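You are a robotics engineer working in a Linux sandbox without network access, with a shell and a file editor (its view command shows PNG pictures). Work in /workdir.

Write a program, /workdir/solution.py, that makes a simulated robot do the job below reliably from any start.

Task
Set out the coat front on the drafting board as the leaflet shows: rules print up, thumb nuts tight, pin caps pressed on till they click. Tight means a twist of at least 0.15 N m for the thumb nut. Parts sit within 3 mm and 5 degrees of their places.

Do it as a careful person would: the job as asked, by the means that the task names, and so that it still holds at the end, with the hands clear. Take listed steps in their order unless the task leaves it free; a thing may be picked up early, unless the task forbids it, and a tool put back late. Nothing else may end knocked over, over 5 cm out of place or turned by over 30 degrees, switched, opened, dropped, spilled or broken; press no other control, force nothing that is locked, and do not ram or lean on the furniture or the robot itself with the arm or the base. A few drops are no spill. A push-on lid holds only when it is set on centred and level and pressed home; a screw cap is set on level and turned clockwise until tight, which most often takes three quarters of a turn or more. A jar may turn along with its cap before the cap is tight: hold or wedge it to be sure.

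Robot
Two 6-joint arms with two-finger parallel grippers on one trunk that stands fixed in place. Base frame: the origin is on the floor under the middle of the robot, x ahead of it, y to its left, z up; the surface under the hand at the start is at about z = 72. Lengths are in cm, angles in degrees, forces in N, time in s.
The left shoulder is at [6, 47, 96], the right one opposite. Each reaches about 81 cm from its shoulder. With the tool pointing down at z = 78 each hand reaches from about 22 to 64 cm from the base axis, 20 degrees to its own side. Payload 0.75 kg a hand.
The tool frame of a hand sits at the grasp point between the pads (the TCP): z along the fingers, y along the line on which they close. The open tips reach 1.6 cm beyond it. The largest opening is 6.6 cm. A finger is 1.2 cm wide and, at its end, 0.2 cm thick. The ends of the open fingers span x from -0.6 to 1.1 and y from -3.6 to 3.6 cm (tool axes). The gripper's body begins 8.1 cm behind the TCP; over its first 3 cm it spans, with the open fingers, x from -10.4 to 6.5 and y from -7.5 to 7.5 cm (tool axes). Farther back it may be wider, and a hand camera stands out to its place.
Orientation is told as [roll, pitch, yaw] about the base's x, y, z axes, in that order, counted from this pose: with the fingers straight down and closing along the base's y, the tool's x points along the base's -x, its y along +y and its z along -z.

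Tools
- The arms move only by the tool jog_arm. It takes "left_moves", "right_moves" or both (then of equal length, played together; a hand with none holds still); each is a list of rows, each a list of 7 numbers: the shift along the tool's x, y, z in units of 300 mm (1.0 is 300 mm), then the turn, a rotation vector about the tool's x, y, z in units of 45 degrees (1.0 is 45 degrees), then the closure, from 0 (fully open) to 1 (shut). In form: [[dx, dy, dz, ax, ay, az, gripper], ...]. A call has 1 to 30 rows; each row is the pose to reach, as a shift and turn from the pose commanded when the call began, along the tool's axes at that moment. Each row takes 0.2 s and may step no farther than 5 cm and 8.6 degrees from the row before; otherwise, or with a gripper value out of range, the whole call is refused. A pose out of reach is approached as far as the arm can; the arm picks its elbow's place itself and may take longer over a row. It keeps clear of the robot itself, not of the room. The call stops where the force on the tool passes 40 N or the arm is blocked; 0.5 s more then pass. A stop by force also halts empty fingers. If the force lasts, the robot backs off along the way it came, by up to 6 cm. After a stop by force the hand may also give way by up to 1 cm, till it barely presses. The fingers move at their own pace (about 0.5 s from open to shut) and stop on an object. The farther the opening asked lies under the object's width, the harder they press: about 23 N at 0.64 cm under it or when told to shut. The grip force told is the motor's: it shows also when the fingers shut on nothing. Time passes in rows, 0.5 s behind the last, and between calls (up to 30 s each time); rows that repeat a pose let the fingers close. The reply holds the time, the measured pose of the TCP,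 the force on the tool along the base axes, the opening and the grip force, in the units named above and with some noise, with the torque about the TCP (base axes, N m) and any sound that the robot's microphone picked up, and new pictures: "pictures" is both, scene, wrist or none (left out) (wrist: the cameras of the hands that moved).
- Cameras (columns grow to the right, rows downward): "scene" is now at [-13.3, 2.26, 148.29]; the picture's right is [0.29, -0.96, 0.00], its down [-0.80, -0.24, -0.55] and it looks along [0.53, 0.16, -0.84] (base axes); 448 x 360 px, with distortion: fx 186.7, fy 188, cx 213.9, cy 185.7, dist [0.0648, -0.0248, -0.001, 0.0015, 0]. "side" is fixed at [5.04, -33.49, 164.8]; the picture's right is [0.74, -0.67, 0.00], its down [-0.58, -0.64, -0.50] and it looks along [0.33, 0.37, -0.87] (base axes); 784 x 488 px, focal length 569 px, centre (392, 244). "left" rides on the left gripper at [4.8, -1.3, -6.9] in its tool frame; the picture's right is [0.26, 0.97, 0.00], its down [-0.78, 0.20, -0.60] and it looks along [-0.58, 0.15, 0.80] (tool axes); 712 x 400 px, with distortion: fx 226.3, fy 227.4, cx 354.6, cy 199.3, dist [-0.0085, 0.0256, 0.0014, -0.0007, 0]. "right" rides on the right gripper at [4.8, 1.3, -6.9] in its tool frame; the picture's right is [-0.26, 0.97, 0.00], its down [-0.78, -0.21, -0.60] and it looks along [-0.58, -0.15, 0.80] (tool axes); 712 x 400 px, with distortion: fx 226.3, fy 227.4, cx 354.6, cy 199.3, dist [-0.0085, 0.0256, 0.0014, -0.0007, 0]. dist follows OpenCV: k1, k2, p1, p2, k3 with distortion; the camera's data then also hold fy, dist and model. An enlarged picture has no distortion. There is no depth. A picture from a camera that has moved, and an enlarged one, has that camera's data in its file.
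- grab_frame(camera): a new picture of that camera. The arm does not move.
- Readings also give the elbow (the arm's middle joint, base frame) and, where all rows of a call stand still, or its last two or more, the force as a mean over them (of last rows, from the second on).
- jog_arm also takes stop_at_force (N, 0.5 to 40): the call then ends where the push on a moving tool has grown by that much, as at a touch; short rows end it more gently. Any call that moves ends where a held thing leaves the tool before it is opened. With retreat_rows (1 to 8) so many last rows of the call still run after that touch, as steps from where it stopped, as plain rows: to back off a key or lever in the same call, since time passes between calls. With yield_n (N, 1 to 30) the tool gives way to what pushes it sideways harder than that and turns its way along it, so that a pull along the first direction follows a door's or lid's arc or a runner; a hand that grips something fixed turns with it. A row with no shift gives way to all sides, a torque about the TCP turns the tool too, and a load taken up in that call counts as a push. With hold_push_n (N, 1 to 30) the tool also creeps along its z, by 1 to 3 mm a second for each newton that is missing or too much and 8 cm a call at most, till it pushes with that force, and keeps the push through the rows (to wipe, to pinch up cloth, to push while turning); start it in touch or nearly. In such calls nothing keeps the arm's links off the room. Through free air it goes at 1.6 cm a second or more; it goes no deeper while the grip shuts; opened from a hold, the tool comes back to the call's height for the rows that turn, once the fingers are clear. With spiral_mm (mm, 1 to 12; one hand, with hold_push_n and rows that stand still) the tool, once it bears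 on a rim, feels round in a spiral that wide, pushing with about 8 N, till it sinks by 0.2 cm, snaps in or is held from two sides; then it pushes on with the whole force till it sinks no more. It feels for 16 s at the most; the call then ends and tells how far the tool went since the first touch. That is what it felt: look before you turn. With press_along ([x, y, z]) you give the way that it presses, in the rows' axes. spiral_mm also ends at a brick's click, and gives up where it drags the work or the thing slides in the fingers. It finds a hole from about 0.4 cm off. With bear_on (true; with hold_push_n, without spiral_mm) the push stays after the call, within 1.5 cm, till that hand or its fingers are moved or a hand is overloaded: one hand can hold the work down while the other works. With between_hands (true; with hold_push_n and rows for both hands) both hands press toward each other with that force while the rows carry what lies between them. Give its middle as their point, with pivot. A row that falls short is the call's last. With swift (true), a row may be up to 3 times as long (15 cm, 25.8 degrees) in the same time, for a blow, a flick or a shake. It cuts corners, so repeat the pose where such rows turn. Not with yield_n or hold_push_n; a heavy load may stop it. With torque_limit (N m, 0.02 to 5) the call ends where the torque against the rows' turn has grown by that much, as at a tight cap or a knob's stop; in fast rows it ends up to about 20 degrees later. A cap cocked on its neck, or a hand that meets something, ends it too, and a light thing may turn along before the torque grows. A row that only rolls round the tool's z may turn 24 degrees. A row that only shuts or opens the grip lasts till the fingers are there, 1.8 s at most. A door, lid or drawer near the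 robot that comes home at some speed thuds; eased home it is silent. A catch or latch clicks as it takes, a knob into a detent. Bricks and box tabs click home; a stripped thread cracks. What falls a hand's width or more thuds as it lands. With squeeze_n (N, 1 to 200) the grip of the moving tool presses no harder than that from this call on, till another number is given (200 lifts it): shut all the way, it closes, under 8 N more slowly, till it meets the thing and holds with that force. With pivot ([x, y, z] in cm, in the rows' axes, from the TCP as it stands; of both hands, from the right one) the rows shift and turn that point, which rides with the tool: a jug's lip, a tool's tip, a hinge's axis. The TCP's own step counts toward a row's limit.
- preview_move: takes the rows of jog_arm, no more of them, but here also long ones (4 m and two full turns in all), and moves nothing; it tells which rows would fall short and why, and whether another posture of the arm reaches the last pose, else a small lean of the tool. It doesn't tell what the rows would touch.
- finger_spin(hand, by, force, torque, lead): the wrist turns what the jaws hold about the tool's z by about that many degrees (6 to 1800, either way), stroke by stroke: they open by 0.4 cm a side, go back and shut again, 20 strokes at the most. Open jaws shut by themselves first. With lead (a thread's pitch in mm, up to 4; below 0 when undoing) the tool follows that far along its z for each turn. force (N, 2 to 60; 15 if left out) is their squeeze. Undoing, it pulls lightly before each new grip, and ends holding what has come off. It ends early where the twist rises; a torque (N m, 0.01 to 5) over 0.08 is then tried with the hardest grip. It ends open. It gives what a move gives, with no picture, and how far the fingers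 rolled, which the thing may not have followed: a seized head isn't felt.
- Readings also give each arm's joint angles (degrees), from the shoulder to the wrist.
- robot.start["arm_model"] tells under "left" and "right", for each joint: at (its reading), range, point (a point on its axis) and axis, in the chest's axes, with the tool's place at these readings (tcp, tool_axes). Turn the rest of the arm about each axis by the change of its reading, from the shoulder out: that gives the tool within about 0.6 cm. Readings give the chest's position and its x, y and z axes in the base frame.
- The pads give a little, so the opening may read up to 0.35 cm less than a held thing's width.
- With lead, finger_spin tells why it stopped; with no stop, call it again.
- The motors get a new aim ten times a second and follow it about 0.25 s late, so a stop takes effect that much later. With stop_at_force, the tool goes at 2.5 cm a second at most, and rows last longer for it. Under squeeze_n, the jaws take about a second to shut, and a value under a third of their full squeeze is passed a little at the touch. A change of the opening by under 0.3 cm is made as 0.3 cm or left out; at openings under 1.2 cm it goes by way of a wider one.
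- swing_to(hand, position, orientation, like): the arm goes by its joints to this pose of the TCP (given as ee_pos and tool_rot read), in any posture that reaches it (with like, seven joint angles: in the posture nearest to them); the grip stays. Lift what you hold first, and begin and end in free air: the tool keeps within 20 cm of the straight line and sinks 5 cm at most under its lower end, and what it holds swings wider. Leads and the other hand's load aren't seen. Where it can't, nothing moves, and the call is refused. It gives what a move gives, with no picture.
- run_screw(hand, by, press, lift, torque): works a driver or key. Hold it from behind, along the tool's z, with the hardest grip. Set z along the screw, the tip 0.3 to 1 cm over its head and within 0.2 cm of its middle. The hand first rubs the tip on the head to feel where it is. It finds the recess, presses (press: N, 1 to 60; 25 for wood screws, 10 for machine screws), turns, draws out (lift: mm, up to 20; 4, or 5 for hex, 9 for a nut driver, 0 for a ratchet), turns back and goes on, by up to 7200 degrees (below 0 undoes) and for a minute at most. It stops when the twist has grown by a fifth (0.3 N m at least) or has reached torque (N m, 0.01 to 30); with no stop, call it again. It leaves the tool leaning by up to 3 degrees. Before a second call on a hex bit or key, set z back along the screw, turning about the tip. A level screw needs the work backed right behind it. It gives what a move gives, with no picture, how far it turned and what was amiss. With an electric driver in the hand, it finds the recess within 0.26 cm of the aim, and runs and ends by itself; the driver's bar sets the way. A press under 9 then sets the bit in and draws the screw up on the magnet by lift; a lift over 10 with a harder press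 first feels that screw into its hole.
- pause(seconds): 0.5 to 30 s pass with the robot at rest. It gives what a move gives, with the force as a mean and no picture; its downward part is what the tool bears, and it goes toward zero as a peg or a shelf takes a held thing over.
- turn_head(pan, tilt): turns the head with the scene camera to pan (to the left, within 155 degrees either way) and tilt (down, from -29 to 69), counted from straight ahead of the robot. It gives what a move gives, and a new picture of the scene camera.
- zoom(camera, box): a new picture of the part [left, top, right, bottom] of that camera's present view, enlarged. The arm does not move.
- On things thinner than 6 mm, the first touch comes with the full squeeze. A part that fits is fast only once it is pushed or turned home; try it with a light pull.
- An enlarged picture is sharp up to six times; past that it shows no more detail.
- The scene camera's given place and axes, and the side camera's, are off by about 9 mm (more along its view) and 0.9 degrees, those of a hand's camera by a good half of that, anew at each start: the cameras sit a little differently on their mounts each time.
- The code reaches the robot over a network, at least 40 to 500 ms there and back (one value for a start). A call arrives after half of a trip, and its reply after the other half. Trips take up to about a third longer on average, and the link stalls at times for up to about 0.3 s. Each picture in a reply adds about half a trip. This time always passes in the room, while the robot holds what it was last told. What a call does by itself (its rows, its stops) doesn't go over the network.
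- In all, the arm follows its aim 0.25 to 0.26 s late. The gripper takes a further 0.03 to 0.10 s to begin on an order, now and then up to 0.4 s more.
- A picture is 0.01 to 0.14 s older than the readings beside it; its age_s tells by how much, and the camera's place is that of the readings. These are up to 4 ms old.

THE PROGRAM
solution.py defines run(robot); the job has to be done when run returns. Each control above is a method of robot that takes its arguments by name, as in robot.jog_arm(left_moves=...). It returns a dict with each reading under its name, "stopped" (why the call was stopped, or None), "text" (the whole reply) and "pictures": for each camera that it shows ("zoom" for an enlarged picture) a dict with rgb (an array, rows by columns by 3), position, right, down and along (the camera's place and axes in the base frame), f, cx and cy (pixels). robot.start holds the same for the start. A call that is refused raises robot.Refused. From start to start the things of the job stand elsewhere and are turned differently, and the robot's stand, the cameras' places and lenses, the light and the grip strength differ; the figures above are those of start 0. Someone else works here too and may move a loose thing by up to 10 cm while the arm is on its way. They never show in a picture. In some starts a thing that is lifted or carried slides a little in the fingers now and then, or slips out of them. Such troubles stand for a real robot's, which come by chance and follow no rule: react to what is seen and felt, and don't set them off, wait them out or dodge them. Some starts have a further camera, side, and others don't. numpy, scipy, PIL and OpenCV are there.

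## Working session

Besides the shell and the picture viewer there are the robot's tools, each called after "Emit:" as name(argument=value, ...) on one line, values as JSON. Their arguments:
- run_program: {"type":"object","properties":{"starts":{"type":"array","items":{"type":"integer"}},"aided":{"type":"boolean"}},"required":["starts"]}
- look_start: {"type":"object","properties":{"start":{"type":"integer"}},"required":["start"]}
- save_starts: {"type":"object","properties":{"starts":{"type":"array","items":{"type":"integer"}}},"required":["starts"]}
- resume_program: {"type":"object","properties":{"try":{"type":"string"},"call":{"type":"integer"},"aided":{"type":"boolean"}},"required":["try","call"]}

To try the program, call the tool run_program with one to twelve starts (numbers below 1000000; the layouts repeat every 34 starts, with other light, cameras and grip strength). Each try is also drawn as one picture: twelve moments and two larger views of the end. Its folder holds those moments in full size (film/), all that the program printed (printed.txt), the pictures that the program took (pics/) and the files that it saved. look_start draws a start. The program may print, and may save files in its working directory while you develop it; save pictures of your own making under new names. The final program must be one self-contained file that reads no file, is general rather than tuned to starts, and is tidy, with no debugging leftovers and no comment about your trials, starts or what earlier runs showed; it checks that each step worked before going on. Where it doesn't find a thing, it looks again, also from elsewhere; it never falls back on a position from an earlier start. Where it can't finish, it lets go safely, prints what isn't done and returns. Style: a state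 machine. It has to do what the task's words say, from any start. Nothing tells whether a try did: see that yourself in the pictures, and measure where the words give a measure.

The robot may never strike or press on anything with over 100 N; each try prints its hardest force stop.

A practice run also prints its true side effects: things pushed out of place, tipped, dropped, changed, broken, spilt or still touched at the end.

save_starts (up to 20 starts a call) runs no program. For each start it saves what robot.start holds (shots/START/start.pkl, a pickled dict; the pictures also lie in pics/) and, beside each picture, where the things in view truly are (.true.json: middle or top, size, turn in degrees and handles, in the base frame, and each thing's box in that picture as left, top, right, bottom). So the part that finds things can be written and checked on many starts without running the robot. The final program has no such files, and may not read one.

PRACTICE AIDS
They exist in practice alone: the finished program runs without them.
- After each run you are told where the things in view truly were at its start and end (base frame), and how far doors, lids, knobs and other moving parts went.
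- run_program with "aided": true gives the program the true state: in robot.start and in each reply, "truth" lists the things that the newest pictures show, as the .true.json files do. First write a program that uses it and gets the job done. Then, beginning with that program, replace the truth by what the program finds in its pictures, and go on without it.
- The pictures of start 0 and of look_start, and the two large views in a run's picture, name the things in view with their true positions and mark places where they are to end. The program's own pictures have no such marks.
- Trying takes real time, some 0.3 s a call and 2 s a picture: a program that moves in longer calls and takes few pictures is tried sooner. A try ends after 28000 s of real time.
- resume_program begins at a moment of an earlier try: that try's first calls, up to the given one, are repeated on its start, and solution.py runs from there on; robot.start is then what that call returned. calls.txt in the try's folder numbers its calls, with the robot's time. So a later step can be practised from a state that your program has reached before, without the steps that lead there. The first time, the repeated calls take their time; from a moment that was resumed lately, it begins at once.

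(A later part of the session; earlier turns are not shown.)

View /workdir/tmp/m1.png

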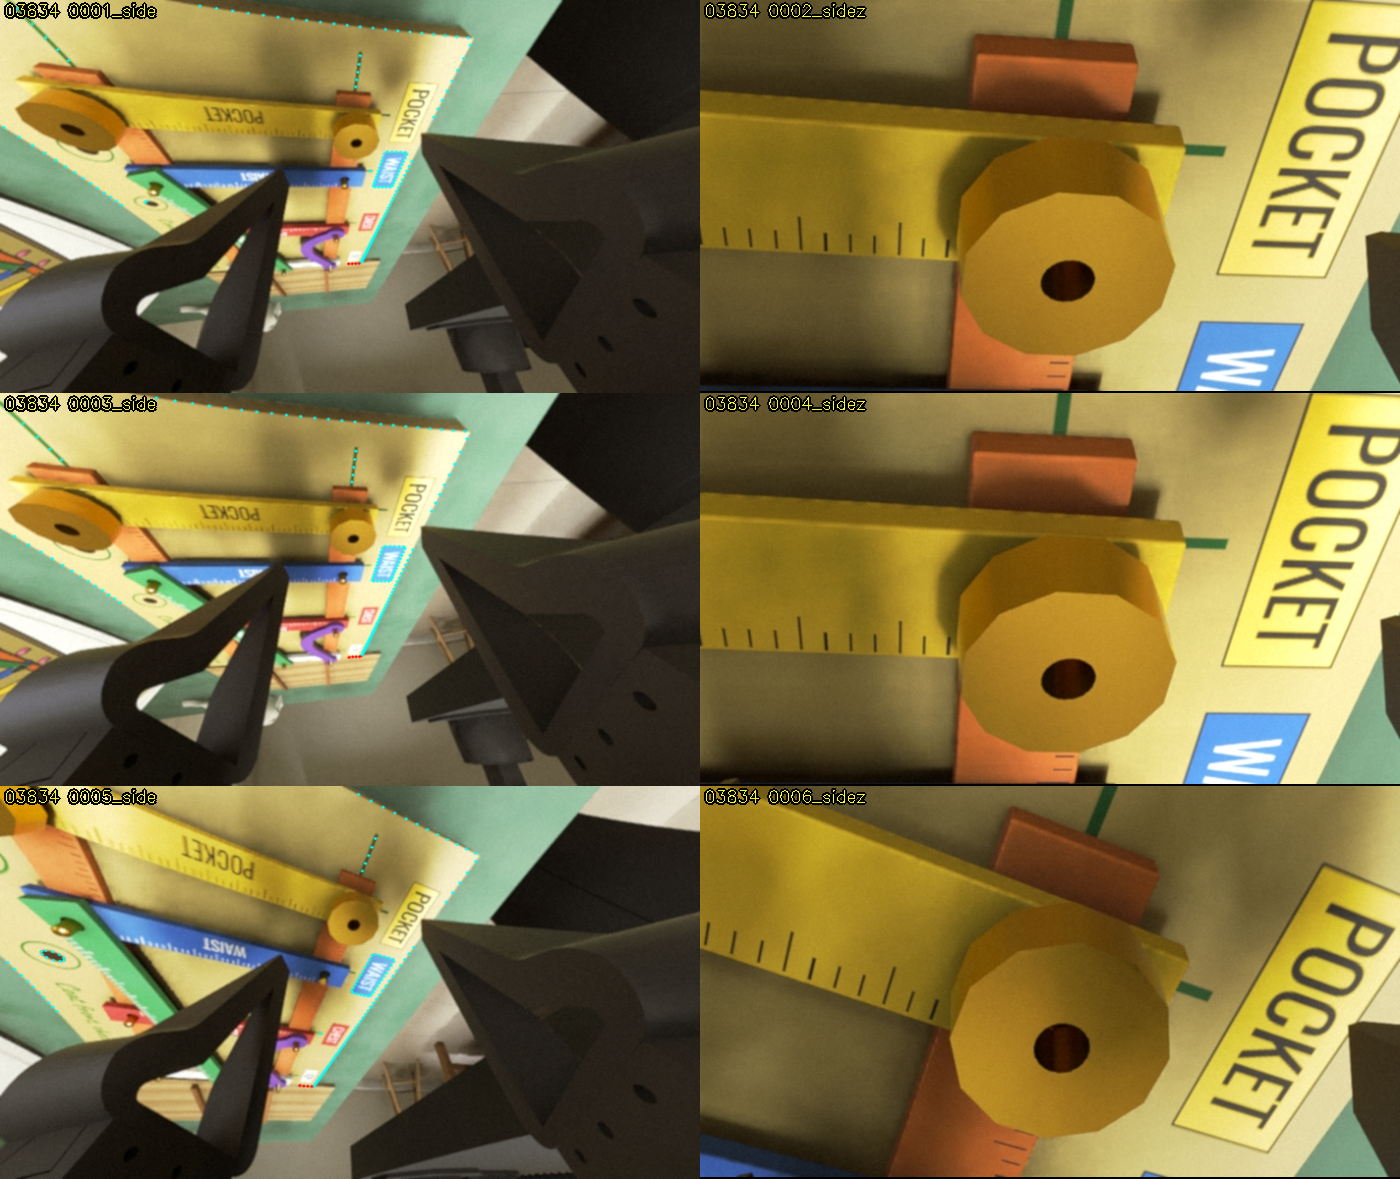

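```bash
cd /workdir && cat src/50_parts.py
```

```text
# ----------------------------------------------------------------------------
# What the parts look like. A part's frame: middle of its underside, z up
# ----------------------------------------------------------------------------

SPINS = np.arange(0, -360, -10) * DEG  # clockwise, as a nut is screwed on


class Shape:
    """An edge model with a colour: log red and log blue over green, which sheen pales and glare may whiten."""
    OUTLINE, CREASE, HOLE, BARE = range(4)
    shade = 0.0  # how much darker it may be where it is expected than where it is sought

    def __init__(self, name, chroma, palest, levels=(0, 9), glare=0.0):
        self.name, self.chroma = name, np.array(chroma, np.float32)
        self.palest, self.levels, self.glare = palest, levels, glare

    def likeness(self, logs, slack=1.0):
        chroma, level = logs[..., ::2] - logs[..., 1:2], logs.mean(-1)
        share = np.clip(chroma @ self.chroma / (self.chroma @ self.chroma + 1e-9), self.palest, 1.5)
        darkest, brightest = self.levels[0] - self.shade * (slack > 1), self.levels[1]
        off = ((chroma - share[..., None] * self.chroma) ** 2).sum(-1) + (level - np.clip(level, darkest, brightest)) ** 2
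        spread = slack * (0.09 + 0.07 * share * np.linalg.norm(self.chroma))
        like = np.exp(-0.5 * off / spread ** 2) * np.minimum(0.3 + share, 1) ** 2
        return like if slack == 1 else np.maximum(like, self.glare * np.clip((logs.min(-1) - 4.95) / 0.35, 0, 1))

    def tint(self, view, points):
        """How like the colour the picture is at those of the points that it shows."""
        points = points[view.shows(points)]
        if not len(points):
            return 0.0
        return float(self.likeness(view.sample(view.log, view.project(points)[None]), 1.7).mean())

    def image(self, view):
        return view.log

    def score(self, profiles, at, kinds, scale):
        logs = cv2.blur(profiles, (3, 1))
        level, like = np.exp(logs), self.likeness(logs, 2.3)
        bright = level.mean(-1)
        step = np.linalg.norm(level[:, at - 2] - level[:, at + 2], axis=-1)
        inside, outside = np.maximum(like[:, at - 4], like[:, at - 7]), like[:, at + 5]
        member = np.clip(inside * 3, 0.4, 1)
        darker = np.clip(3 * (1 - bright[:, at + 3] / bright[:, at - 3]), 0, 1)
        gate = np.choose(kinds[:, None], [member * np.clip(1.3 - outside / (inside + 0.02), 0.2, 1),
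                                          member * 0.6, member * (0.3 + 0.7 * darker), np.full(inside.shape, 0.5)])
        contrast = step / (np.maximum(bright[:, at - 4], bright[:, at + 4]) + 20)
        return step, np.clip((contrast - 0.04) / 0.2, 0, 1) * gate

    def fit(self, view, T, prior, reaches, anchor=None):
        fit = fit_edges(view, self, T, prior, reaches, anchor)
        fit.merit = self.merit(view, fit) if fit.seen else 0.0
        fit.inputs = (self.name, T, prior, reaches, anchor, fit.T, fit.merit)  #D
        return fit

    def best_fit(self, view, T, prior, starts=8, reaches=(6, 3, 2)):
        """The best of several fits begun around T, as far off as the prior allows."""
        random = np.random.default_rng(0)
        best = self.fit(view, T, prior, reaches)
        for jolt in random.multivariate_normal(np.zeros(6), np.linalg.inv(prior), starts):
            if best.merit < 0.9:
                best = max(best, self.fit(view, nudged(T, jolt), prior, reaches, T))
        return best

    def middle_of(self, T):
        return apply(T, self.middle)

    def doubt(self, T, level, height, degrees):
        """Information matrix of a resting part's pose that is known to within so many cm and degrees."""
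        lever = twists_about(self.middle_of(T), T[:3, :3], T[:3, 3])
        lever[:3, :3] = np.eye(3)
        spread = np.r_[level, level, height, np.minimum(self.looseness * degrees, 15) * DEG]
        return np.linalg.inv(lever * spread ** 2 @ lever.T)


class Plate(Shape):
    """A flat rule with holes."""
    height, shade = 0.5, 0.9
    leeway = 0.25  # how much too high the fingers may take it

    def __init__(self, name, outline, spine, width, holes, *colour):
        super().__init__(name, *colour)
        self.outline, self.spine, self.width = outline, np.array(spine), width
        self.holes = np.c_[holes, np.zeros((len(holes), 2))]
        self.rim = polyline(outline, 0.3, True)
        self.bores = np.vstack([polyline(circle(hole[:2], 0.355, 12, 0, -2 * np.pi), 1, True) for hole in self.holes])
        self.radius = np.linalg.norm(outline, axis=1).max()
        cells = grid(np.arange(-15, 15, 0.13), np.arange(-5, 2, 0.13), [self.height])
        depth = np.array([cv2.pointPolygonTest(np.float32(outline), (x, y), True) for x, y, _ in cells])
        self.surface, self.inner = cells[depth > 0], cells[depth > 0.25][::11]
        self.middle = self.surface.mean(0) - UP * self.height / 2
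        self.hull = self.rim[::4, :3]
        self.straight = len(outline) == 4
        self.reversible = self.straight and abs(sum(holes)) < 0.1
        self.looseness = np.array([0.05 if self.straight else 0.4, 0.6, 1])
        self.holds, self.hold_costs = self.grasps()

    def grasps(self):
        """Tool poses, in the part's frame, that pinch it edge to edge, and what speaks against each."""
        at, flip, tilt = grid(np.arange(len(self.spine)), [0, 180], np.arange(-50, 51, 5)).T
        yaw = heading(np.gradient(self.spine, axis=0).T)[at] + flip * DEG
        R = tool_down(yaw, tilt * DEG)
        tips = np.c_[self.spine[at], FINGER[-1, 1] * np.abs(np.sin(tilt * DEG)) - 0.05]
        unseen = ((tips[:, None] - self.hull) * rot(2, yaw)[:, None, :, 0]).sum(2).max(1) - 5.5
        offset = np.linalg.norm(tips[:, :2] - self.middle[:2], axis=1)
        return poses(R, tips - R @ [PAD, 0, TIP])[:, None], (offset / 6) ** 2 + np.maximum(unseen, 0) / 8

    def edges(self, view, T):
        top, bottom = (view.project(apply(T, self.rim[:, :3] + z * UP)) for z in (self.height, 0))
        facing = ((apply(inv(T), view.camera[:3, 3]) - self.rim[:, :3]) * self.rim[:, 6:]).sum(1) > 0
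        run = view.project(apply(T, self.rim[:, :3] + 0.01 * self.rim[:, 3:6])) - bottom
        depth = np.abs(((top - bottom) * run[:, ::-1]) @ [1, -1]) / (np.linalg.norm(run, axis=1) + 1e-9)
        deep = facing & (depth > 3)
        groups = [(self.rim[~facing], 1, self.OUTLINE), (self.rim[facing & ~deep], 0.5, self.OUTLINE),
                  (self.rim[deep], 0, self.OUTLINE), (self.rim[deep], 1, self.CREASE), (self.bores, 1, self.HOLE)]
        return visible(view, T, [(rows + np.r_[0, 0, share * self.height, np.zeros(6)], kind) for rows, share, kind in groups])

    def merit(self, view, fit):
        """From 0 to 1: how well outline, holes and colour bear the fit out."""
        outline, holes = (fit.agrees[fit.kinds == kind] for kind in (self.OUTLINE, self.HOLE))
        fit.in_sight = len(outline) / len(self.rim)
        fit.parts = outline.sum() / (len(outline) + 2), holes.sum() / (len(holes) + 1), self.tint(view, apply(fit.T, self.inner))  #D
        return (outline.sum() / (len(outline) + 2) * min(1.0, 0.4 + 0.85 * hole_share(fit))
                * min(1.0, 0.3 + 1.3 * self.tint(view, apply(fit.T, self.inner))))

    def paint(self, mask, view, T):
        for z in (0, self.height):
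            fill(mask, view.project(apply(T, self.rim[:, :3] + z * UP)))

    def guesses(self, view, centre, half):
        """Poses within half of centre at which the colour matches the outline; best first."""
        scale, size = 3, int(3 * self.radius + 6)
        plan, points = likeness_plan(self, view, centre + self.height * UP, half + size / scale, scale)
        found = []
        for yaw in np.arange(0, 180 if self.straight else 360, 4) * DEG if (plan > 0.3).sum() > 30 else ():
            drawing = np.zeros((2 * size + 1, 2 * size + 1), np.float32)
            fill(drawing, (self.outline @ rot(2, yaw)[:2, :2].T * scale)[:, ::-1] + size)
            around = cv2.dilate(drawing, np.ones((5, 5))) - drawing
            match = cv2.matchTemplate(plan, drawing / drawing.sum() - 0.8 * around / around.sum(), cv2.TM_CCORR)
            found += [(value, yaw, points[row + size, column + size]) for value, row, column in peaks(match, 2, 5)]
        result = []
        for value, yaw, point in sorted(found, key=lambda entry: -entry[0]):
            if value > 0.06 and len(result) < 4 and all(np.linalg.norm(point - T[:3, 3]) > 2.5 for T in result):
                result.append(flat(*point[:2], centre[2], yaw))
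        return result

    def detect(self, view, centre, half):
        """Fits of the part within half of centre, which is at the height of what it lies on."""
        fits = []
        for guess in self.guesses(view, centre, half):
            fit = self.fit(view, guess, self.doubt(guess, 1.5, 0.8, 6), (10, 5, 3, 2))
            if self.straight and fit.merit > 0.12:
                fit = self.slid(view, fit)
            fits.append(fit)
        return fits

    def slid(self, view, fit):
        """The best fit of a straight rule that is slid along itself, or turned end for end."""
        steps = np.arange(-6, 6.1, 0.15)
        ring = np.c_[circle((0, 0), 0.6, 8), np.full(8, self.height)]
        end = np.abs(self.outline[0, 0])
        marks = [(hole + self.height * UP, hole + ring) for hole in self.holes]
        marks += [([side * (end + 0.45), 0, self.height], [[side * (end - 0.3), 0, self.height]]) for side in (-1, 1)]
        for T in [fit.T] + [fit.T @ flat(0, 0, 0, np.pi)] * (not self.reversible):
            contrast = np.zeros(len(steps))
            for bare, coloured in marks:
                points = apply(T, np.vstack([bare, coloured]) + steps[:, None, None] * [1, 0, 0])
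                like = self.likeness(logs := view.sample(view.log, view.project(points)), 1.7)
                apart = np.minimum(np.abs(logs[:, 1:] - logs[:, :1]).max(2), 0.4)
                contrast += (like[:, 1:] * apart).mean(1) * view.shows(points[:, 0])
            for step in steps[np.argmax(contrast)], 0:
                fit = max(fit, self.fit(view, T @ flat(step, 0, 0), self.doubt(T, 0.5, 0.8, 3), (6, 3, 2)),
                          key=lambda each: each.merit + hole_share(each))
        return fit


class Round(Shape):
    """A turned part: a coloured body and what sticks out below it, each given by its profile of (radius, z)."""
    looseness = np.array([1, 1, 15])

    def __init__(self, name, profiles, sides, top, bottom, *colour):
        super().__init__(name, *colour)
        self.sides = sides
        self.pieces = [np.vstack([np.c_[circle((0, 0), r, sides), np.full(sides, z)] for r, z in profile]) for profile in profiles]
        self.radius, self.base, self.height = self.pieces[0][:, 0].max(), profiles[0][0][1], profiles[0][-1][1]
        self.width, self.middle, self.holes = 2 * self.radius, UP * (self.base + self.height) / 2, np.zeros((1, 3))
        self.leeway = 0.7 * (self.height - self.base) / 2
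        self.faces = [[(polyline(circle((0, 0), abs(r), sides)[::int(np.sign(r))], 0.14, True) + np.r_[z * UP, np.zeros(6)],
                        self.CREASE if r > 0 else self.HOLE) for r in radii] for radii, z in ((top, self.height), (bottom, 0))]
        cells = grid(*[np.arange(-1.3, 1.31, 0.13)] * 2, np.linspace(0, self.height, 21))
        bounds = np.array([point for profile in profiles[::-1] for point in profile]).T
        self.surface = cells[np.hypot(*cells.T[:2]) <= np.interp(cells[:, 2], bounds[1], bounds[0])]
        self.inner = self.middle + grid(*[[-0.45, 0, 0.45]] * 2, [-0.2, 0.2]) * self.radius
        self.hull = np.vstack(self.pieces)[::sides // 4]
        tilt, above = grid(np.arange(-180, 180, 5) * DEG, [0, 0.55] if self.height > 2 else [0]).T[..., None]
        R = tool_down(SPINS, tilt)
        self.holds = poses(R, self.middle + above[..., None] * UP - R @ [PAD, 0, TIP - 0.35])
        self.hold_costs = 8 * above.ravel()

    def hulls(self, view, T):
        for piece in self.pieces:
            pixels = view.project(apply(T, piece)).astype(np.float32)
            order = cv2.convexHull(pixels, returnPoints=False).ravel()
            yield piece[order], pixels[order]

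    def edges(self, view, T):
        hulls, groups = list(self.hulls(view, T)), []
        eye = apply(inv(T), view.camera[:3, 3])[2]
        in_front = 0 if eye > self.base else len(hulls) - 1

        def depth_in(hull, rows):
            return np.array([cv2.pointPolygonTest(hull[1], tuple(u), True) for u in view.project(apply(T, rows[:, :3]))])

        for k, (corners, _) in enumerate(hulls):
            steps = np.roll(corners, -1, 0) - corners
            ends = np.cumsum(np.linalg.norm(steps, axis=1))
            marks = np.arange(0.07, ends[-1], 0.14)
            at = np.searchsorted(ends, marks)
            along = steps[at] / np.linalg.norm(steps[at], axis=1, keepdims=True)
            points = corners[at] + steps[at] - along * (ends[at] - marks)[:, None]
            rows = np.c_[points, along, points - corners.mean(0)]
            if k != in_front:
                rows = rows[depth_in(hulls[in_front], rows) < -1.5]
            groups.append((rows, self.BARE if k else self.OUTLINE))
        if not -1 < eye < self.height + 1:
            groups += [(rows[depth_in(hulls[0], rows) > 3], kind) for rows, kind in self.faces[int(eye < 0)]]
        return visible(view, T, groups)

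    def merit(self, view, fit):
        """From 0 to 1: how well outline, other edges and colour bear the fit out."""
        outline, others = fit.agrees[fit.kinds == self.OUTLINE], fit.agrees[fit.kinds != self.OUTLINE]
        fit.in_sight = view.shows(apply(fit.T, self.hull)).mean()
        fit.parts = outline.sum() / (len(outline) + 2), (others.sum() + 3) / (len(others) + 4), self.tint(view, apply(fit.T, self.inner))  #D
        return (outline.sum() / (len(outline) + 2) * min(1.0, 0.6 + 0.5 * (others.sum() + 3) / (len(others) + 4))
                * min(1.0, 0.35 + 1.5 * self.tint(view, apply(fit.T, self.inner))))

    def paint(self, mask, view, T):
        for _, pixels in self.hulls(view, T):
            fill(mask, pixels)

    def spots(self, view, centre, half):
        """Middles of round patches of the colour within half of centre; best first."""
        scale = 5
        plan, points = likeness_plan(self, view, centre + self.middle, half, scale)
        blob = cv2.GaussianBlur(plan, (0, 0), 0.55 * self.radius * scale) - cv2.GaussianBlur(plan, (0, 0), 1.5 * self.radius * scale)
        return [points[row, column] for value, row, column in peaks(blob, 12, int(1.6 * self.radius * scale)) if value > 0.07]

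    def attitudes(self, view, middle, reaches, spread=0.8):
        """Fits of the part around a middle: upright, upside down and lying in every direction."""
        turns = [np.eye(3), rot(0, np.pi)] + [rot(2, yaw) @ rot(1, np.pi / 2) for yaw in np.arange(12) * 30 * DEG]
        for k, R in enumerate(turns):
            T = pose(R, middle - R @ self.middle)
            yield self.fit(view, T, self.doubt(T, spread, spread, 2 if k < 2 else 12), reaches)

    def flipped(self, T):
        return T @ pose(rot(0, np.pi), 2 * self.middle)

    def support(self, fit):
        """Ranks rival attitudes: edges beyond the outline count for one, and none reaches below the table."""
        others = fit.agrees[fit.kinds != self.OUTLINE]
        sunk = max(0, TABLE_Z - 0.5 - apply(fit.T, self.hull)[:, 2].min())
        return fit.merit + 0.1 * np.tanh((2.5 * others.sum() - 1.5 * len(others)) / 20) + 0.02 * fit.T[2, 2] - 0.2 * sunk

    def detect(self, view, centre, half):
        """Fits of the part within half of centre, which is at the height of what it lies on."""
        fits = []
        for spot in self.spots(view, centre, half):
            tried = []
            for fit in self.attitudes(view, spot, (5, 3, 2)):
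                tried.append(fit)
                if not 0.25 < tried[0].merit < 0.8:
                    break
            fits.append(max(tried, key=self.support))
        return fits


def hole_share(fit):
    holes = fit.agrees[fit.kinds == Shape.HOLE]
    return holes.sum() / (len(holes) + 1)


def visible(view, T, groups):
    """Edge points in sight as fit_edges takes them, from groups of (rows, kind)."""
    rows = np.vstack([group for group, _ in groups])
    kinds = np.concatenate([np.full(len(group), kind) for group, kind in groups])
    seen = view.shows(apply(T, rows[:, :3]), 0.08)
    return rows[seen, :3], rows[seen, 3:6], rows[seen, 6:], kinds[seen]


def fill(mask, pixels):
    cv2.fillPoly(mask, [np.round(np.clip(pixels, -3000, 3000) * 16).astype(np.int32)], 1, shift=4)


def peaks(image, count, apart):
    image = image.copy()
    for _ in range(count):
        row, column = np.unravel_index(image.argmax(), image.shape)
        yield image[row, column], row, column
        cv2.circle(image, (int(column), int(row)), apart, -1, -1)


def likeness_plan(shape, view, centre, half, scale):
    """Seen from above, how like the shape's colour each point is; 0 where it is out of sight."""
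    logs, points = view.plan(view.log, centre, half, scale)
    coarse = points[::3, ::3]
    seen = view.shows(coarse.reshape(-1, 3), 0.3).reshape(coarse.shape[:2]).astype(np.float32)
    return (shape.likeness(logs) * cv2.resize(seen, logs.shape[:2])).astype(np.float32), points


def armhole(*colour):
    t = np.linspace(0, 1, 60)[:, None]
    spine = (1 - t) ** 3 * [-5.7, 0] + 3 * t * (1 - t) * ((1 - t) * [-2.17, -6.9] + t * [2.73, -1.15]) + t ** 3 * [5.7, 0]
    mask = np.zeros((700, 1600), np.uint8)
    for centre, radius in [(point, 0.7) for point in spine] + [(spine[0], 1.05), (spine[-1], 1.05)]:
        cv2.circle(mask, tuple(np.round((centre + [8, 5]) * 100).astype(int).tolist()), round(radius * 100), 1, -1)
    contour = cv2.findContours(mask, cv2.RETR_EXTERNAL, cv2.CHAIN_APPROX_NONE)[0][0]
    outline = cv2.approxPolyDP(contour, 1.6, True)[::-1, 0] / 100 - [8, 5]
    return Plate('armhole template', outline, spine[10:51:4], 1.4, [-5.7, 5.7], *colour)


def rule(name, length, holes, *colour):
    spine = [(x, 0) for x in np.linspace(-0.44, 0.44, 15) * length]
    return Plate(name, rectangle((0, 0), length, 2.0), spine, 2.0, holes, *colour)


LONG = rule('long rule', 28.8, [-13, -7.6, 1.6, 13], (0.59, -0.70), 0.65)
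TOP_RULE = rule('top rule', 16.2, [-6.5, -0.4, 6.5], (0, 0), 1, (5.2, 9))
CHEST_RULE = rule('chest rule', 16.2, [-6.5, 6.5], (0.85, -0.11), 0.4)
WAIST_RULE = rule('waist rule', 16.2, [-6.5, 6.5], (-0.42, 0.36), 0.4)
POCKET_RULE = rule('pocket rule', 16.2, [-6.5, 6.5], (0.09, -0.85), 0.3)
LAPEL = rule('lapel rule', 23.9, [-10.74, 10.74], (-0.6, -0.48), 0.6)
ARMHOLE = armhole((0.36, 0.62), 0.25)
NUT = Round('thumb nut', [[(1.3, 0.5), (1.3, 1.5)], [(0.6, 0), (0.6, 0.5)]], 12, [1.3, -0.33], [-0.33], (0.27, -1.15), 0.5, (0, 9), 0.6)
CAP = Round('pin cap', [[(0.8, 0), (0.8, 1.5), (0.773, 1.6), (0.7, 1.673), (0.6, 1.7)]], 32, [], [-0.33], (0.06, -0.07), 1, (3.0, 4.75))
PEG = Round('button peg', [[(0.8, 1.2), (0.8, 2.75), (0.767, 2.875), (0.675, 2.967), (0.55, 3.0)],
                           [(0.26, 0), (0.4, 0.1), (0.4, 1.2)]], 32, [], [], (0.45, 0.2), 0.22)
```

```bash
cd /workdir && cat src/60_scene.py src/70_plan.py
```

```text
# ----------------------------------------------------------------------------
# The scene: where the parts are, where they belong, and what stands in the way
# ----------------------------------------------------------------------------

STAND = (18.0, 84.0)  # x and z of the front edge of the robot's own stand


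class Thing:
    """A part that has been seen; place is set once it has been put there."""

    def __init__(self, shape, T, quality=1.0):
        self.shape, self.T, self.quality, self.place = shape, T, quality, None

    @property
    def middle(self):
        return self.shape.middle_of(self.T)

    def covers(self, point, margin):
        return np.linalg.norm(apply(self.T, self.shape.surface[::3])[:, :2] - point[:2], axis=1).min() < margin


class Place:
    """Where a part belongs. So far above that it first meets its pins or its hole (entry), is held by all of them
    (caught), and may be when let go (highest); margin is how far aside it may then seem."""

    def __init__(self, board, shape, x, y, z, yaw=0.0):
        self.board, self.shape, self.on_board = board, shape, flat(x, y, z, yaw)
        self.move, self.presses, self.settled, self.done = None, 0, False, False
        holes = apply(self.on_board, shape.holes)[:, :2]
        tips = [height for pin, height in PINS.items() if np.linalg.norm(holes - pin, axis=1).min() < 0.1]
        self.entry = max(tips, default=0) - z
        self.caught = {NUT: 0.72, CAP: 0.55}.get(shape, min(tips, default=0) - z - 0.45)
        self.highest = self.caught if shape in (NUT, CAP) else 0.4
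        self.margin = {NUT: 0.13, CAP: 0.3, PEG: 0.3}.get(shape, 0.8)

    @property
    def T(self):
        return self.board.T @ self.on_board

    @property
    def poses(self):
        return [self.T] + [self.T @ flat(0, 0, 0, np.pi)] * (isinstance(self.shape, Plate) and self.shape.reversible)

    def gap(self, T):
        """How far above the place the highest hole of a part with this pose is; inf if the part isn't in line with it."""
        misses = [apply(T, self.shape.holes) - apply(home, self.shape.holes) for home in self.poses]
        return min((miss[:, 2].max() for miss in misses if T[2, 2] > 0.95 and np.abs(miss[:, :2]).max() < 0.25), default=np.inf)


def stretch(arms, place):
    """How far a place is from the nearer shoulder, seen from above."""
    return min(np.linalg.norm((place.T[:3, 3] - apply(arm.calibration.base(), arm.shoulder))[:2]) for arm in arms)


def leaflet(board, arms):
    """The places of all parts in the leaflet's order; within a step, the one farthest away comes first."""
    lapel = np.array([[WAIST, FRONT], [TOP, -0.4]])
    steps = [[(LONG, 0.5, y, 0) for y in (SIDE, FRONT)],
             [(CHEST_RULE, CHEST, 0, 0.5, np.pi / 2), (TOP_RULE, TOP, 0, 0.5, np.pi / 2)],
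             [(POCKET_RULE, POCKET, 0, 0.5, np.pi / 2), (WAIST_RULE, WAIST, 0, 0.5, np.pi / 2)],
             [(LAPEL, *lapel.mean(0), 1.0, heading(lapel[1] - lapel[0]))],
             [(ARMHOLE, (CHEST + TOP) / 2, SIDE, 1.0)],
             [(NUT, *pin, PINS[pin] - 0.8) for pin in STUDS],
             [(CAP, *pin, PINS[pin] - 0.8) for pin in PINS if pin not in STUDS],
             [(PEG, *hole, -PEG.base) for hole in BUTTONHOLES]]
    return [place for step in steps
            for place in sorted((Place(board, *entry) for entry in step), key=lambda place: -stretch(arms, place))]


def at_rest(shape, T):
    """A fitted pose with a slight lean, which is mere noise, taken out."""
    axis = T[:3, 2]
    if abs(axis[2]) < np.cos((3 if isinstance(shape, Plate) else 12) * DEG):
        return T
    R = turn(np.cross(axis, np.sign(axis[2]) * UP)) @ T[:3, :3]
    return pose(R, shape.middle_of(T) - R @ shape.middle)


class Terrain:
    """How high things stand, on a grid: exactly, widened by three margins, and with room for unknown
    things around the parts and the board; and where the table between the trays and the board is bare."""
    CELL, CORNER, SIZE = 0.2, np.array([0.0, -75.0]), (450, 800)

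    def __init__(self, board, without=None):
        self.exact = np.full(self.SIZE, TABLE_Z, np.float32)
        corners = board.corners()
        cv2.fillPoly(self.exact, [self.cells(corners)[:, ::-1].copy()], BOARD_Z)
        clouds = [apply(thing.T, thing.shape.surface) for thing in board.things if thing is not without]
        clouds += [apply(board.T, grid([-0.2, 0, 0.2], [-0.2, 0, 0.2], [height]) + (*pin, 0)) for pin, height in PINS.items()]
        for cloud in clouds:
            np.maximum.at(self.exact, tuple(self.cells(cloud).T), cloud[:, 2])
        x, y = (self.CORNER[k] + np.indices(self.SIZE)[k] * self.CELL for k in (0, 1))
        behind = (x - corners[:, 0].max() - 7.5) * (np.abs(y - board.T[1, 3]) < 24)
        self.exact = np.maximum(self.exact, TABLE_Z + np.minimum(2 * behind, 36), dtype=np.float32)  # the leaflet
        self.tight, self.narrow, self.wide = map(self.widened, (0.2, 0.4, 1.4))
        self.roomy = np.maximum(self.wide, BOARD_Z)
        known, used = np.zeros(self.SIZE, np.uint8), np.zeros(self.SIZE, np.uint8)
        lain_on = self.cells(np.vstack(board.found_at + [board.T[:3, 3]]))
        used[tuple(lain_on.T)] = 1
        cv2.fillConvexPoly(known, cv2.convexHull(np.vstack([lain_on, self.cells(np.vstack(clouds + [corners]))])[:, ::-1].copy()), 1)
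        beyond, from_trays = (cv2.distanceTransform(1 - mask, cv2.DIST_L2, 3) * self.CELL for mask in (known, used))
        self.bare = (beyond == 0) & (from_trays > 5.5) & (self.wide == TABLE_Z)
        self.unknown = np.maximum(self.roomy, TABLE_Z + np.minimum(2.5 * (beyond - 3), 11))
        self.unknown[x < STAND[0] + 2.5] = STAND[1]

    def cells(self, points):
        return np.clip(np.rint((points[..., :2] - self.CORNER) / self.CELL).astype(np.int32), 0, np.int32(self.SIZE) - 1)

    def widened(self, margin):
        size = 2 * round(margin / self.CELL) + 1
        return cv2.dilate(self.exact, cv2.getStructuringElement(cv2.MORPH_ELLIPSE, (size, size)))

    def heights(self, layer, points):
        cells = self.cells(points)
        return layer[cells[..., 0], cells[..., 1]]

    def gap(self, layer, points):
        """How far each set of points keeps above a layer."""
        return (points[..., 2] - self.heights(layer, points)).min(-1)


# ----------------------------------------------------------------------------
# Planning: which arm takes a part how, and where it puts it down on the way
# ----------------------------------------------------------------------------

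PLAY = 1.3  # how much wider than a part the fingers open around it
Move = namedtuple('Move', 'arm source hold target final sweep')  # the target is in the board's frame


def effort(arm, terrain, T, fingers, floor=-np.inf, shoulder_limit=69.0):
    """How awkward each of many tool poses is; inf where the arm can't take it or would touch something."""
    q, span = arm.calibration.postures(T)
    cost = ((np.arccos(np.clip(-T[:, 2, 2], -1, 1)) / (28 * DEG)) ** 2 + np.exp(np.minimum(span - 59.3, 9) / 0.8)
            + np.exp((q[:, 1] / DEG - shoulder_limit + 1.5) / 1.5) + (q[:, 3] / (70 * DEG)) ** 2
            + (q[:, 5] / (160 * DEG)) ** 6 + np.exp((20 - q[:, 4] / DEG) / 5) + np.exp((q[:, 4] / DEG - 116) / 4))
    cost[~comfortable(q, span, 60.1, shoulder_limit)] = np.inf
    floor, open_to_it = np.broadcast_to(floor, len(T)), np.flatnonzero(np.isfinite(cost))
    for rows in np.array_split(open_to_it, len(open_to_it) // 3000 + 1):
        tips, body = carry(T[rows], fingers), carry(T[rows], BODY)
        room = terrain.gap(terrain.roomy, body)
        free = (terrain.gap(terrain.tight, tips) > -0.15) & (tips[..., 2].min(1) > floor[rows] - 0.15) & (room > 0.3)
        free &= (apply(inv(arm.calibration.base()), body)[..., ::2] > np.add(STAND, 0.8)).any(2).all(1)
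        cost[rows] += (np.where(free, 0, np.inf) + 8 * (terrain.gap(terrain.narrow, tips) < -0.15)
                       + 1.2 * np.clip(-terrain.gap(terrain.wide, tips), 0, 0.8)
                       + np.clip(2.5 - room, 0, 2) + 1.5 * np.maximum(-terrain.gap(terrain.unknown, body), 0))
    return cost


def hold_efforts(arm, terrain, shape, stations):
    """The effort of each hold of a part at each of its stations, by station, hold and spin."""
    upward = np.einsum('ni,csij->ncsj', stations[:, 2, :3], shape.holds[..., :3, :3])
    n, c, s = np.nonzero((upward[..., 2] < -0.5) & (np.abs(upward[..., 1]) < (0.5 if isinstance(shape, Plate) else 0.12)))
    floor = carry(stations, shape.hull)[..., 2].min(1)
    cost = np.full(upward.shape[:3], np.inf)
    cost[n, c, s] = effort(arm, terrain, stations[n] @ shape.holds[c, s], finger_points(shape.width - 0.1, PLAY), floor[n])
    return cost


def strokes(cost):
    """For a nut on its stud, by hold and spin: the effort and the length of the best stroke that begins there."""
    worst = np.maximum.accumulate([np.roll(cost, -k, -1) for k in range(19)])[3:]
    sweeps = np.arange(3, 19) * 10 * DEG
    total = worst + 1.5 / sweeps[:, None, None]
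    return total.min(0), sweeps[total.argmin(0)]


def spots_on(terrain, shape, layer, centres, turns, count):
    """For each turn, the first few poses with the middle over one of centres in which a part rests safely on layer."""
    directions, ground = circle((0, 0), 1, 8), centres[:1, 2]
    for R in turns if len(centres) else ():
        outline = (shape.surface[::7] - shape.middle) @ R.T
        footprints = centres[:, None] + outline
        level = terrain.heights(layer, footprints).max(1)
        bears = terrain.heights(terrain.exact, footprints) > level[:, None] - 0.05
        extents = outline[:, :2] @ directions.T
        stable = (np.where(bears[..., None], extents, 0).max(1) > 0.6 * extents.max(0)).all(1) & (level > ground - 0.1)
        stable &= level < ground + 1.1 if isinstance(shape, Plate) else bears.all(1) & (level < ground + 0.1)
        for k in np.flatnonzero(stable)[:count]:
            T = pose(R, centres[k] - R @ shape.middle)
            yield raised(T, level[k] - apply(T, shape.hull)[:, 2].min())


def resting_spots(board, terrain, shape):
    """Poses between the arms, on the board or the bare table, where a part can be put down; and what speaks against each."""
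    def nearest_first(centres, handicap=0):
        return centres[np.argsort(np.hypot(centres[:, 0] - SHOULDER[0], np.abs(centres[:, 1]) + SHOULDER[1]) + handicap)]

    cells = grid(np.arange(-15, 15.1, 1.5), np.arange(-10, 10.1, 1.25), [0])
    may_roll_off = (shape is PEG) & ((np.abs(cells[:, 0]) > -POCKET) | (np.abs(cells[:, 1]) > SIDE))
    on_board = nearest_first(apply(board.T, cells), 20 * may_roll_off)
    board_layer = terrain.widened(0.8)
    for hole in terrain.cells(apply(board.T, np.c_[BUTTONHOLES, [0, 0]])):
        cv2.circle(board_layer, hole[::-1].tolist(), 4, BOARD_Z + 3, -1)
    cells = grid(np.arange(25, 65, 2.0), np.arange(-15, 15, 1.25), [TABLE_Z])
    on_table, table_layer = nearest_first(cells[terrain.heights(terrain.bare, cells)]), np.where(terrain.bare, TABLE_Z, np.inf)
    if isinstance(shape, Plate):
        level = board.T[:3, :3] @ rot(2, np.arange(0, 180 if shape.straight else 360, 15) * DEG)
        choices = [(board_layer, on_board, level, 240 // len(level), 3.0)]
    else:
        level, lying = [np.eye(3)], rot(2, np.arange(12) * 30 * DEG) @ rot(1, np.pi / 2)
        choices = [(board_layer, on_board, level, 30, 3.0), (board_layer, on_board, board.T[:3, :3] @ lying, 10, 5.0)]
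    choices.append((table_layer, on_table, level, 20, 4.5))
    found = [(T, cost) for *where, cost in choices for T in spots_on(terrain, shape, *where)]
    return np.reshape([T for T, _ in found], (-1, 4, 4)), np.array([cost for _, cost in found])


def first_move(arms, board, thing, place, misses):
    """The first move on the cheapest way of a part to its place, or None; misses are grasps that have failed."""
    shape, terrain = thing.shape, Terrain(board, without=thing)
    source = thing.T
    if isinstance(shape, Round) and abs(source[2, 2]) < 0.97:
        source = spun(source, pose(rot(2, heading(source[:2, 2])) @ rot(1, np.arccos(source[2, 2]))))
    sunk = (BOARD_Z if board.under(thing.middle) else TABLE_Z) - apply(source, shape.hull)[:, 2].min()
    stations, first_spot = np.array([raised(source, np.clip(sunk, 0, 0.3))] + place.poses), 1 + len(place.poses)
    cost = np.array([hold_efforts(arm, terrain, shape, stations) for arm in arms])
    sweeps = np.zeros(cost[:, 1].shape)
    if shape is NUT:
        cost[:, 1], sweeps = zip(*map(strokes, cost[:, 1]))
    grasps, tips = source @ shape.holds, grid([PAD], np.array([-0.5, 0.5]) * (shape.width + PLAY), [TIP])
    for miss in misses:
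        apart = carry(grasps, tips)[..., None, :] - apply(miss, tips)
        cost[:, 0] += (np.exp(-(((grasps - miss) * [3, 3, 3, 0.4]) ** 2).sum((-1, -2)))
                       + np.exp(-(apart ** 2).sum(-1) / 1.5).sum((-1, -2)) / 2)
    to_go = np.r_[np.inf, np.zeros(len(place.poses))]
    best = cost.min(-1) + shape.hold_costs / 2
    if (best[:, :1] + best[:, 1:]).min() > 4:
        spots, spot_costs = resting_spots(board, terrain, shape)
        stations, to_go = np.concatenate([stations, spots]), np.r_[to_go, np.full(len(spots), np.inf)]
        cost = np.concatenate([cost, [hold_efforts(arm, terrain, shape, spots) for arm in arms]], 1)
        best = cost.min(-1) + shape.hold_costs / 2
        for _ in range(2):
            onward = (best + to_go[:, None]).min(1, keepdims=True)
            to_go[first_spot:] = spot_costs + (best[:, first_spot:] + onward).min((0, 2))
    total = best[:, :1] + best + to_go[:, None]
    if not np.isfinite(total.min()):
        return None
    a, n, c = np.unravel_index(total.argmin(), total.shape)
    take, put = cost[a, 0, c].argmin(), cost[a, n, c].argmin()
    first_move.note = (total.min(), best[a, 0, c], best[a, n, c], to_go[n])  #D
    return Move(arms[a], source @ flat(0, 0, 0, SPINS[take]), shape.holds[c, 0],
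                inv(board.T) @ stations[n] @ flat(0, 0, 0, SPINS[put]), n < first_spot, sweeps[a][c, put])


def pin_grip(arms, board, way):
    """The arm, and its pose in the board's frame, for drawing the board along way by a pin without turning it."""
    along = board.T[:3, :3].T @ way / np.linalg.norm(way)
    tips = np.array([(*pin, top - 1.3) for pin, top in PINS.items() if pin not in STUDS])
    k, yaw, tilt = grid(np.arange(len(tips)), heading(along) + np.array([-90, 90]) * DEG, np.arange(-30, 31, 5) * DEG).T
    R, tips = tool_down(yaw, tilt), tips[k.astype(int)]
    T, skew = board.T @ poses(R, tips - R @ [PAD, 0, TIP]), np.abs(np.cross(tips, along)[:, 2]) - 0.15 * tips @ along

    def candidates(arm):
        return T, np.where(comfortable(*arm.calibration.postures(pose(np.eye(3), 2 * way) @ T), 59.8), skew, np.inf)

    arm, grasp = easiest(arms, Terrain(board), candidates, finger_points(PIN_WIDTH + PLAY))
    return arm, inv(board.T) @ grasp if arm else None


def easiest(arms, terrain, candidates, fingers, favourite=None, **limits):
    """The arm and tool pose of least effort; candidates gives each arm's poses and what speaks against them."""
    options = []
    for arm in arms:
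        T, cost = candidates(arm)
        cost = cost + effort(arm, terrain, T, fingers, **limits) + 0.7 * (arm is not favourite)
        options.append((cost.min(), arm, T[cost.argmin()]))
    cost, arm, T = min(options, key=lambda option: option[0])
    return (arm, T) if np.isfinite(cost) else (None, None)
```

```bash
cd /workdir && sed -n 268,286p src/80_job.py; ./lg 037_start34 "checkpoint|plan|INSERT|CHECK|sunk|!!|press" 400 | cut -c1-170 | sed -n 1,140p
```

```text
    def screw(self, nut, down_to):
        """Turns a nut on its stud stroke by stroke, watching it sink, till it is down to a height or goes no farther.
        Gives its height then, and whether it goes no farther."""
        place, (arm, _, hold, target, _, sweep) = nut.place, nut.place.move
        height = lowest = nut.T[2, 3] - place.T[2, 3]
        unseen, due, idle, refusals, stuck, in_line = 0, 300 * DEG, 0, 0, False, arm.load is nut
        while True:
            if not in_line:
                self.approach(place.move, height)
            nut.T = T = raised(self.board.T @ target, height)
            if not arm.load:
                arm.settle(T @ hold, 0.12, 1.0, 3)
                if not self.take(nut, T @ hold):
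                    break
            reach = 50 * DEG if refusals else max(height, 0) / PITCH + 60 * DEG
            angle, refusal = self.stroke(raised(T, -0.15 * (height > 0.5)), hold, min(sweep, reach))
            refusals, unseen = refusals + refusal, unseen + angle
            nut.T, height = T @ flat(0, 0, -angle * PITCH, -angle), max(height - angle * PITCH, 0)
== checkpoint call 40 t 192.0 SEARCH 0 long rule
== checkpoint call 122 t 396.0 CHOOSE 0 long rule
== checkpoint call 123 t 401.4 PLAN 0 long rule
plan left final [ 0.5 -6.5  0. ] tilts [5, 5] hold [-1.34  0.    1.57] sweep 0 [1.34 0.53 0.81 0.  ]
== checkpoint call 132 t 424.1 INSERT 0 long rule
  INSERT long rule 0 True shift 0 off 0.08 height 2.19 of 1.35 [2.19 2.09 1.92 1.71]
  INSERT long rule 1 True shift 0 off 0.10 height 0.14 of 1.35 [0.01 0.03 0.08 0.14]
== CHECK call 172 t 479.3
CHECK long rule 0.91 [ 0.12 -1.15 -0.97  0.08 -1.15 -0.69 -0.   -1.14 -0.21 -0.1  -1.14  0.38]
== checkpoint call 174 t 485.4 CHOOSE 1 long rule
== checkpoint call 175 t 491.0 PLAN 1 long rule
plan left final [0.5 6.5 0. ] tilts [5, 5] hold [-1.34  0.    1.57] sweep 0 [1.43 0.53 0.9  0.  ]
== checkpoint call 186 t 515.9 INSERT 1 long rule
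  INSERT long rule 0 True shift 0 off 0.13 height 0.11 of 1.35 [0.11 0.1  0.1  0.09]
== CHECK call 203 t 539.3
CHECK long rule 0.92 [ 0.33 -0.17  0.44  0.35 -0.18  0.17  0.4  -0.18 -0.28  0.46 -0.19 -0.85]
== checkpoint call 205 t 545.5 CHOOSE 2 long rule
== checkpoint call 209 t 557.8 PLAN 2 chest rule
plan right transfer [-12.01   1.24   0.  ] tilts [0, 0] hold [-1.71  0.    1.55] sweep 0 [3.58 0.1  0.19 3.29]
!! SETBACK in SET_DOWN chest rule -> PLAN
== checkpoint call 225 t 591.6 PLAN 2 chest rule
plan left final [2.1 0.  0.5] tilts [0, 0] hold [1.71 0.   1.55] sweep 0 [0.29 0.2  0.09 0.  ]
== checkpoint call 237 t 619.0 INSERT 2 chest rule
  INSERT chest rule 0 True shift 0 off 0.07 height 1.75 of 0.85 [1.19 1.75]
  INSERT chest rule 1 True shift 0 off 0.08 height 0.25 of 0.85 [0.02 0.25]
== CHECK call 265 t 659.2
CHECK chest rule 0.83 [ 0.56 -0.81 -0.95  0.57 -0.69 -1.77]
== checkpoint call 267 t 665.4 CHOOSE 3 chest rule
== checkpoint call 268 t 669.4 PLAN 3 top rule
plan left final [13.5  0.   0.5] tilts [5, 5] hold [-2.59  0.    1.57] sweep 0 [1.08 0.18 0.9  0.  ]
== checkpoint call 278 t 692.8 INSERT 3 top rule
  INSERT top rule 0 True shift 0 off 0.05 height -0.02 of 0.85 [-0.11 -0.07 -0.02]
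== CHECK call 293 t 714.8
CHECK top rule 0.98 [ 0.72 -0.42 -0.61  0.72 -0.49 -0.6   0.71 -0.56 -0.58]
== checkpoint call 295 t 721.0 CHOOSE 4 top rule
!! SETBACK in LOCATE pocket rule -> CHOOSE
== checkpoint call 299 t 733.1 CHOOSE 4 pocket rule
== checkpoint call 300 t 735.8 PLAN 4 pocket rule
plan right final [-12.5   0.    0.5] tilts [0, 0] hold [-1.71  0.    1.55] sweep 0 [0.26 0.1  0.17 0.  ]
== checkpoint call 309 t 754.8 INSERT 4 pocket rule
  INSERT pocket rule 0 True shift 0 off 0.15 height 0.16 of 0.85 [0.11 0.16]
== CHECK call 330 t 783.8
CHECK pocket rule 0.91 [0.93 0.2  0.67 0.96 0.48 1.08]
== checkpoint call 332 t 789.7 CHOOSE 5 pocket rule
== checkpoint call 333 t 792.5 PLAN 5 waist rule
plan right final [-7.1  0.   0.5] tilts [20, 20] hold [-3.29  0.    1.76] sweep 0 [2.02 0.78 1.24 0.  ]
!! SETBACK in PICK waist rule -> LOCATE
== checkpoint call 345 t 817.3 PLAN 5 waist rule
plan right final [-7.1  0.   0.5] tilts [10, 10] hold [-6.06  0.    1.68] sweep 0 [3.06 0.85 2.21 0.  ]
== checkpoint call 354 t 836.9 INSERT 5 waist rule
  INSERT waist rule 0 True shift 0 off 0.09 height 0.21 of 0.85 [0.11 0.21]
== CHECK call 372 t 862.2
CHECK waist rule 0.98 [-0.86 -0.17 -1.15 -0.9  -0.61 -0.6 ]
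== checkpoint call 374 t 868.5 CHOOSE 6 waist rule
== checkpoint call 379 t 885.0 PLAN 6 lapel rule
plan left final [ 3.2  -3.45  1.  ] tilts [0, 0] hold [2.67 0.   1.55] sweep 0 [0.73 0.39 0.34 0.  ]
== checkpoint call 389 t 906.3 INSERT 6 lapel rule
  INSERT lapel rule 0 True shift 0 off 0.41 height 0.07 of 0.85 [-0.19  0.07]
== CHECK call 405 t 928.9
CHECK lapel rule 0.97 [ 0.06  0.22 -1.19 -0.09  0.19 -0.51]
== checkpoint call 407 t 935.3 CHOOSE 7 lapel rule
== checkpoint call 411 t 947.4 PLAN 7 armhole template
plan right transfer [-13.75   7.72   0.  ] tilts [0, 0] hold [-0.19 -3.16  1.55] sweep 0 [3.56 0.04 0.12 3.4 ]
!! SETBACK in SET_DOWN armhole template -> PLAN
== checkpoint call 427 t 978.6 PLAN 7 armhole template
plan left final [7.8 6.5 1. ] tilts [0, 0] hold [-1.86 -3.34  1.55] sweep 0 [0.4  0.16 0.24 0.  ]
== checkpoint call 437 t 1005.9 INSERT 7 armhole template
  INSERT armhole template 0 True shift 0 off 0.07 height -0.01 of 0.85 [-0.01 -0.03]
== CHECK call 454 t 1029.2
CHECK armhole template 0.98 [-0.17  0.06 -0.89  0.65 -0.02 -0.13]
== checkpoint call 456 t 1035.3 CHOOSE 8 armhole template
== checkpoint call 456 t 1035.3 PLAN 8 thumb nut
plan right final [-12.5  -6.5   1. ] tilts [15, 15] hold [-0.    0.    2.29] sweep 90 [2.31 0.37 1.93 0.  ]
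!! MISHAP <run_path>.Slip: stopped in row 3 (right hand): the held thing left the tool; the commanded pose is now the measured one
!! SETBACK in PICK thumb nut -> RECOVER
== checkpoint call 471 t 1065.5 CHOOSE 8 thumb nut
== checkpoint call 471 t 1065.5 SEARCH 8 thumb nut
== checkpoint call 474 t 1070.9 CHOOSE 8 thumb nut
== checkpoint call 474 t 1070.9 PLAN 8 thumb nut
plan right final [-12.5  -6.5   1. ] tilts [15, 15] hold [-0.    0.    2.29] sweep 90 [2.37 0.44 1.93 0.  ]
== checkpoint call 486 t 1098.2 INSERT 8 thumb nut
  INSERT thumb nut 0 True shift 0 off 0.03 height 0.61 of 0.72 [0.61]
== checkpoint call 499 t 1115.3 RUN_DOWN 8 thumb nut
  sunk to 5.42 mm, idle 0, merit 0.92 0.0
  sunk to 3.25 mm, idle 0, merit 0.96 0.0
  sunk to 1.05 mm, idle 0, merit 0.92 0.0
== checkpoint call 595 t 1389.2 CHOOSE 8 thumb nut
== checkpoint call 595 t 1389.2 PLAN 8 thumb nut
plan right final [-12.5   6.5   1. ] tilts [0, 0] hold [0.33 0.   2.25] sweep 180 [0.71 0.01 0.7  0.  ]
== checkpoint call 608 t 1412.8 INSERT 8 thumb nut
  INSERT thumb nut 0 True shift 0 off 0.02 height 0.60 of 0.72 [0.6]
== checkpoint call 622 t 1430.8 RUN_DOWN 8 thumb nut
  sunk to 4.49 mm, idle 0, merit 0.89 0.0
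  sunk to 2.15 mm, idle 0, merit 0.77 1.0
  sunk to 1.79 mm, idle 0, merit 0.95 2.0
== checkpoint call 670 t 1598.8 CHOOSE 0 thumb nut
== CHECK call 670 t 1598.8
CHECK long rule 0.41 [-0.41  1.04  1.34  0.26  0.96  0.08  1.41  0.83 -2.08  2.83  0.65 -4.76]
== checkpoint call 674 t 1611.7 CHOOSE 1 long rule
== CHECK call 674 t 1611.7
CHECK long rule 0.42 [0.13 0.59 1.49 0.14 0.59 1.61 0.16 0.59 1.8  0.19 0.58 2.04]
== checkpoint call 675 t 1614.4 PRESS 1 long rule
  press left tilt 5 [-1.25 -0.27 -1.5   0.24  0.25 -0.32] [-1.4  0.2  4.1]
== CHECK call 684 t 1631.3
CHECK long rule 0.47 [ 0.37 -0.6   0.35  0.26 -0.59  0.82  0.08 -0.58  1.62 -0.15 -0.56  2.61]
== checkpoint call 686 t 1636.0 PRESS 1 long rule
  press left tilt 5 [ 0.23 -0.17 -0.67 -0.17 -0.07  0.04] [-4.7  4.5  2.6]
== CHECK call 694 t 1651.0
CHECK long rule 0.44 [0.06 0.52 3.07 0.1  0.52 2.66 0.16 0.51 1.96 0.23 0.5  1.09]
== checkpoint call 696 t 1655.6 PRESS 1 long rule
  press left tilt 5 [-0.2   0.03 -0.23  0.   -0.04  0.16] [-2.6  3.9  3.6]
== CHECK call 707 t 1673.8
CHECK long rule 0.42 [0.24 0.46 1.26 0.22 0.47 1.45 0.2  0.47 1.77 0.16 0.47 2.17]
== checkpoint call 709 t 1677.5 CHOOSE 2 long rule
== CHECK call 709 t 1677.5
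CHECK chest rule 0.58 [-0.4  -1.12  0.77 -0.33 -0.54 -1.22]
== checkpoint call 710 t 1682.4 CHOOSE 3 chest rule
== CHECK call 710 t 1682.4
CHECK top rule 0.70 [-0.13 -0.42  0.35 -0.11 -0.26 -0.16 -0.09 -0.07 -0.73]
== checkpoint call 711 t 1685.2 CHOOSE 4 top rule
== CHECK call 711 t 1685.2
CHECK pocket rule 0.43 [ 1.41  1.58 -1.83  1.2  -0.5  -1.46]
== checkpoint call 712 t 1689.4 CHOOSE 5 pocket rule
== CHECK call 712 t 1689.4
CHECK waist rule 0.77 [-0.46 -0.54 -0.39 -0.51 -1.05 -1.44]
== checkpoint call 713 t 1691.9 CHOOSE 6 waist rule
== CHECK call 713 t 1691.9
CHECK lapel rule 0.91 [-0.34  0.45 -0.48 -0.5   0.42 -0.52]
== checkpoint call 714 t 1696.6 CHOOSE 7 lapel rule
== CHECK call 714 t 1696.6
CHECK armhole template 0.96 [-0.08 -0.12 -0.84  0.62 -0.19  0.05]
== checkpoint call 715 t 1699.6 CHOOSE 8 armhole template
== checkpoint call 715 t 1699.6 PLAN 8 thumb nut
plan right transfer [-15.  10.   0.] tilts [0, 0] hold [0.33 0.   2.25] sweep 30 [3.73 0.02 0.   3.71]
!! SETBACK in SET_DOWN thumb nut -> PLAN
== checkpoint call 740 t 1741.8 PLAN 8 thumb nut
plan left final [13.5 -6.5  1. ] tilts [0, 0] hold [0.33 0.   2.25] sweep 180 [0.71 0.01 0.7  0.  ]
== checkpoint call 757 t 1777.6 INSERT 8 thumb nut
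  INSERT thumb nut 0 True shift 0 off 0.08 height 0.67 of 0.72 [0.67]
== checkpoint call 767 t 1790.6 RUN_DOWN 8 thumb nut
```

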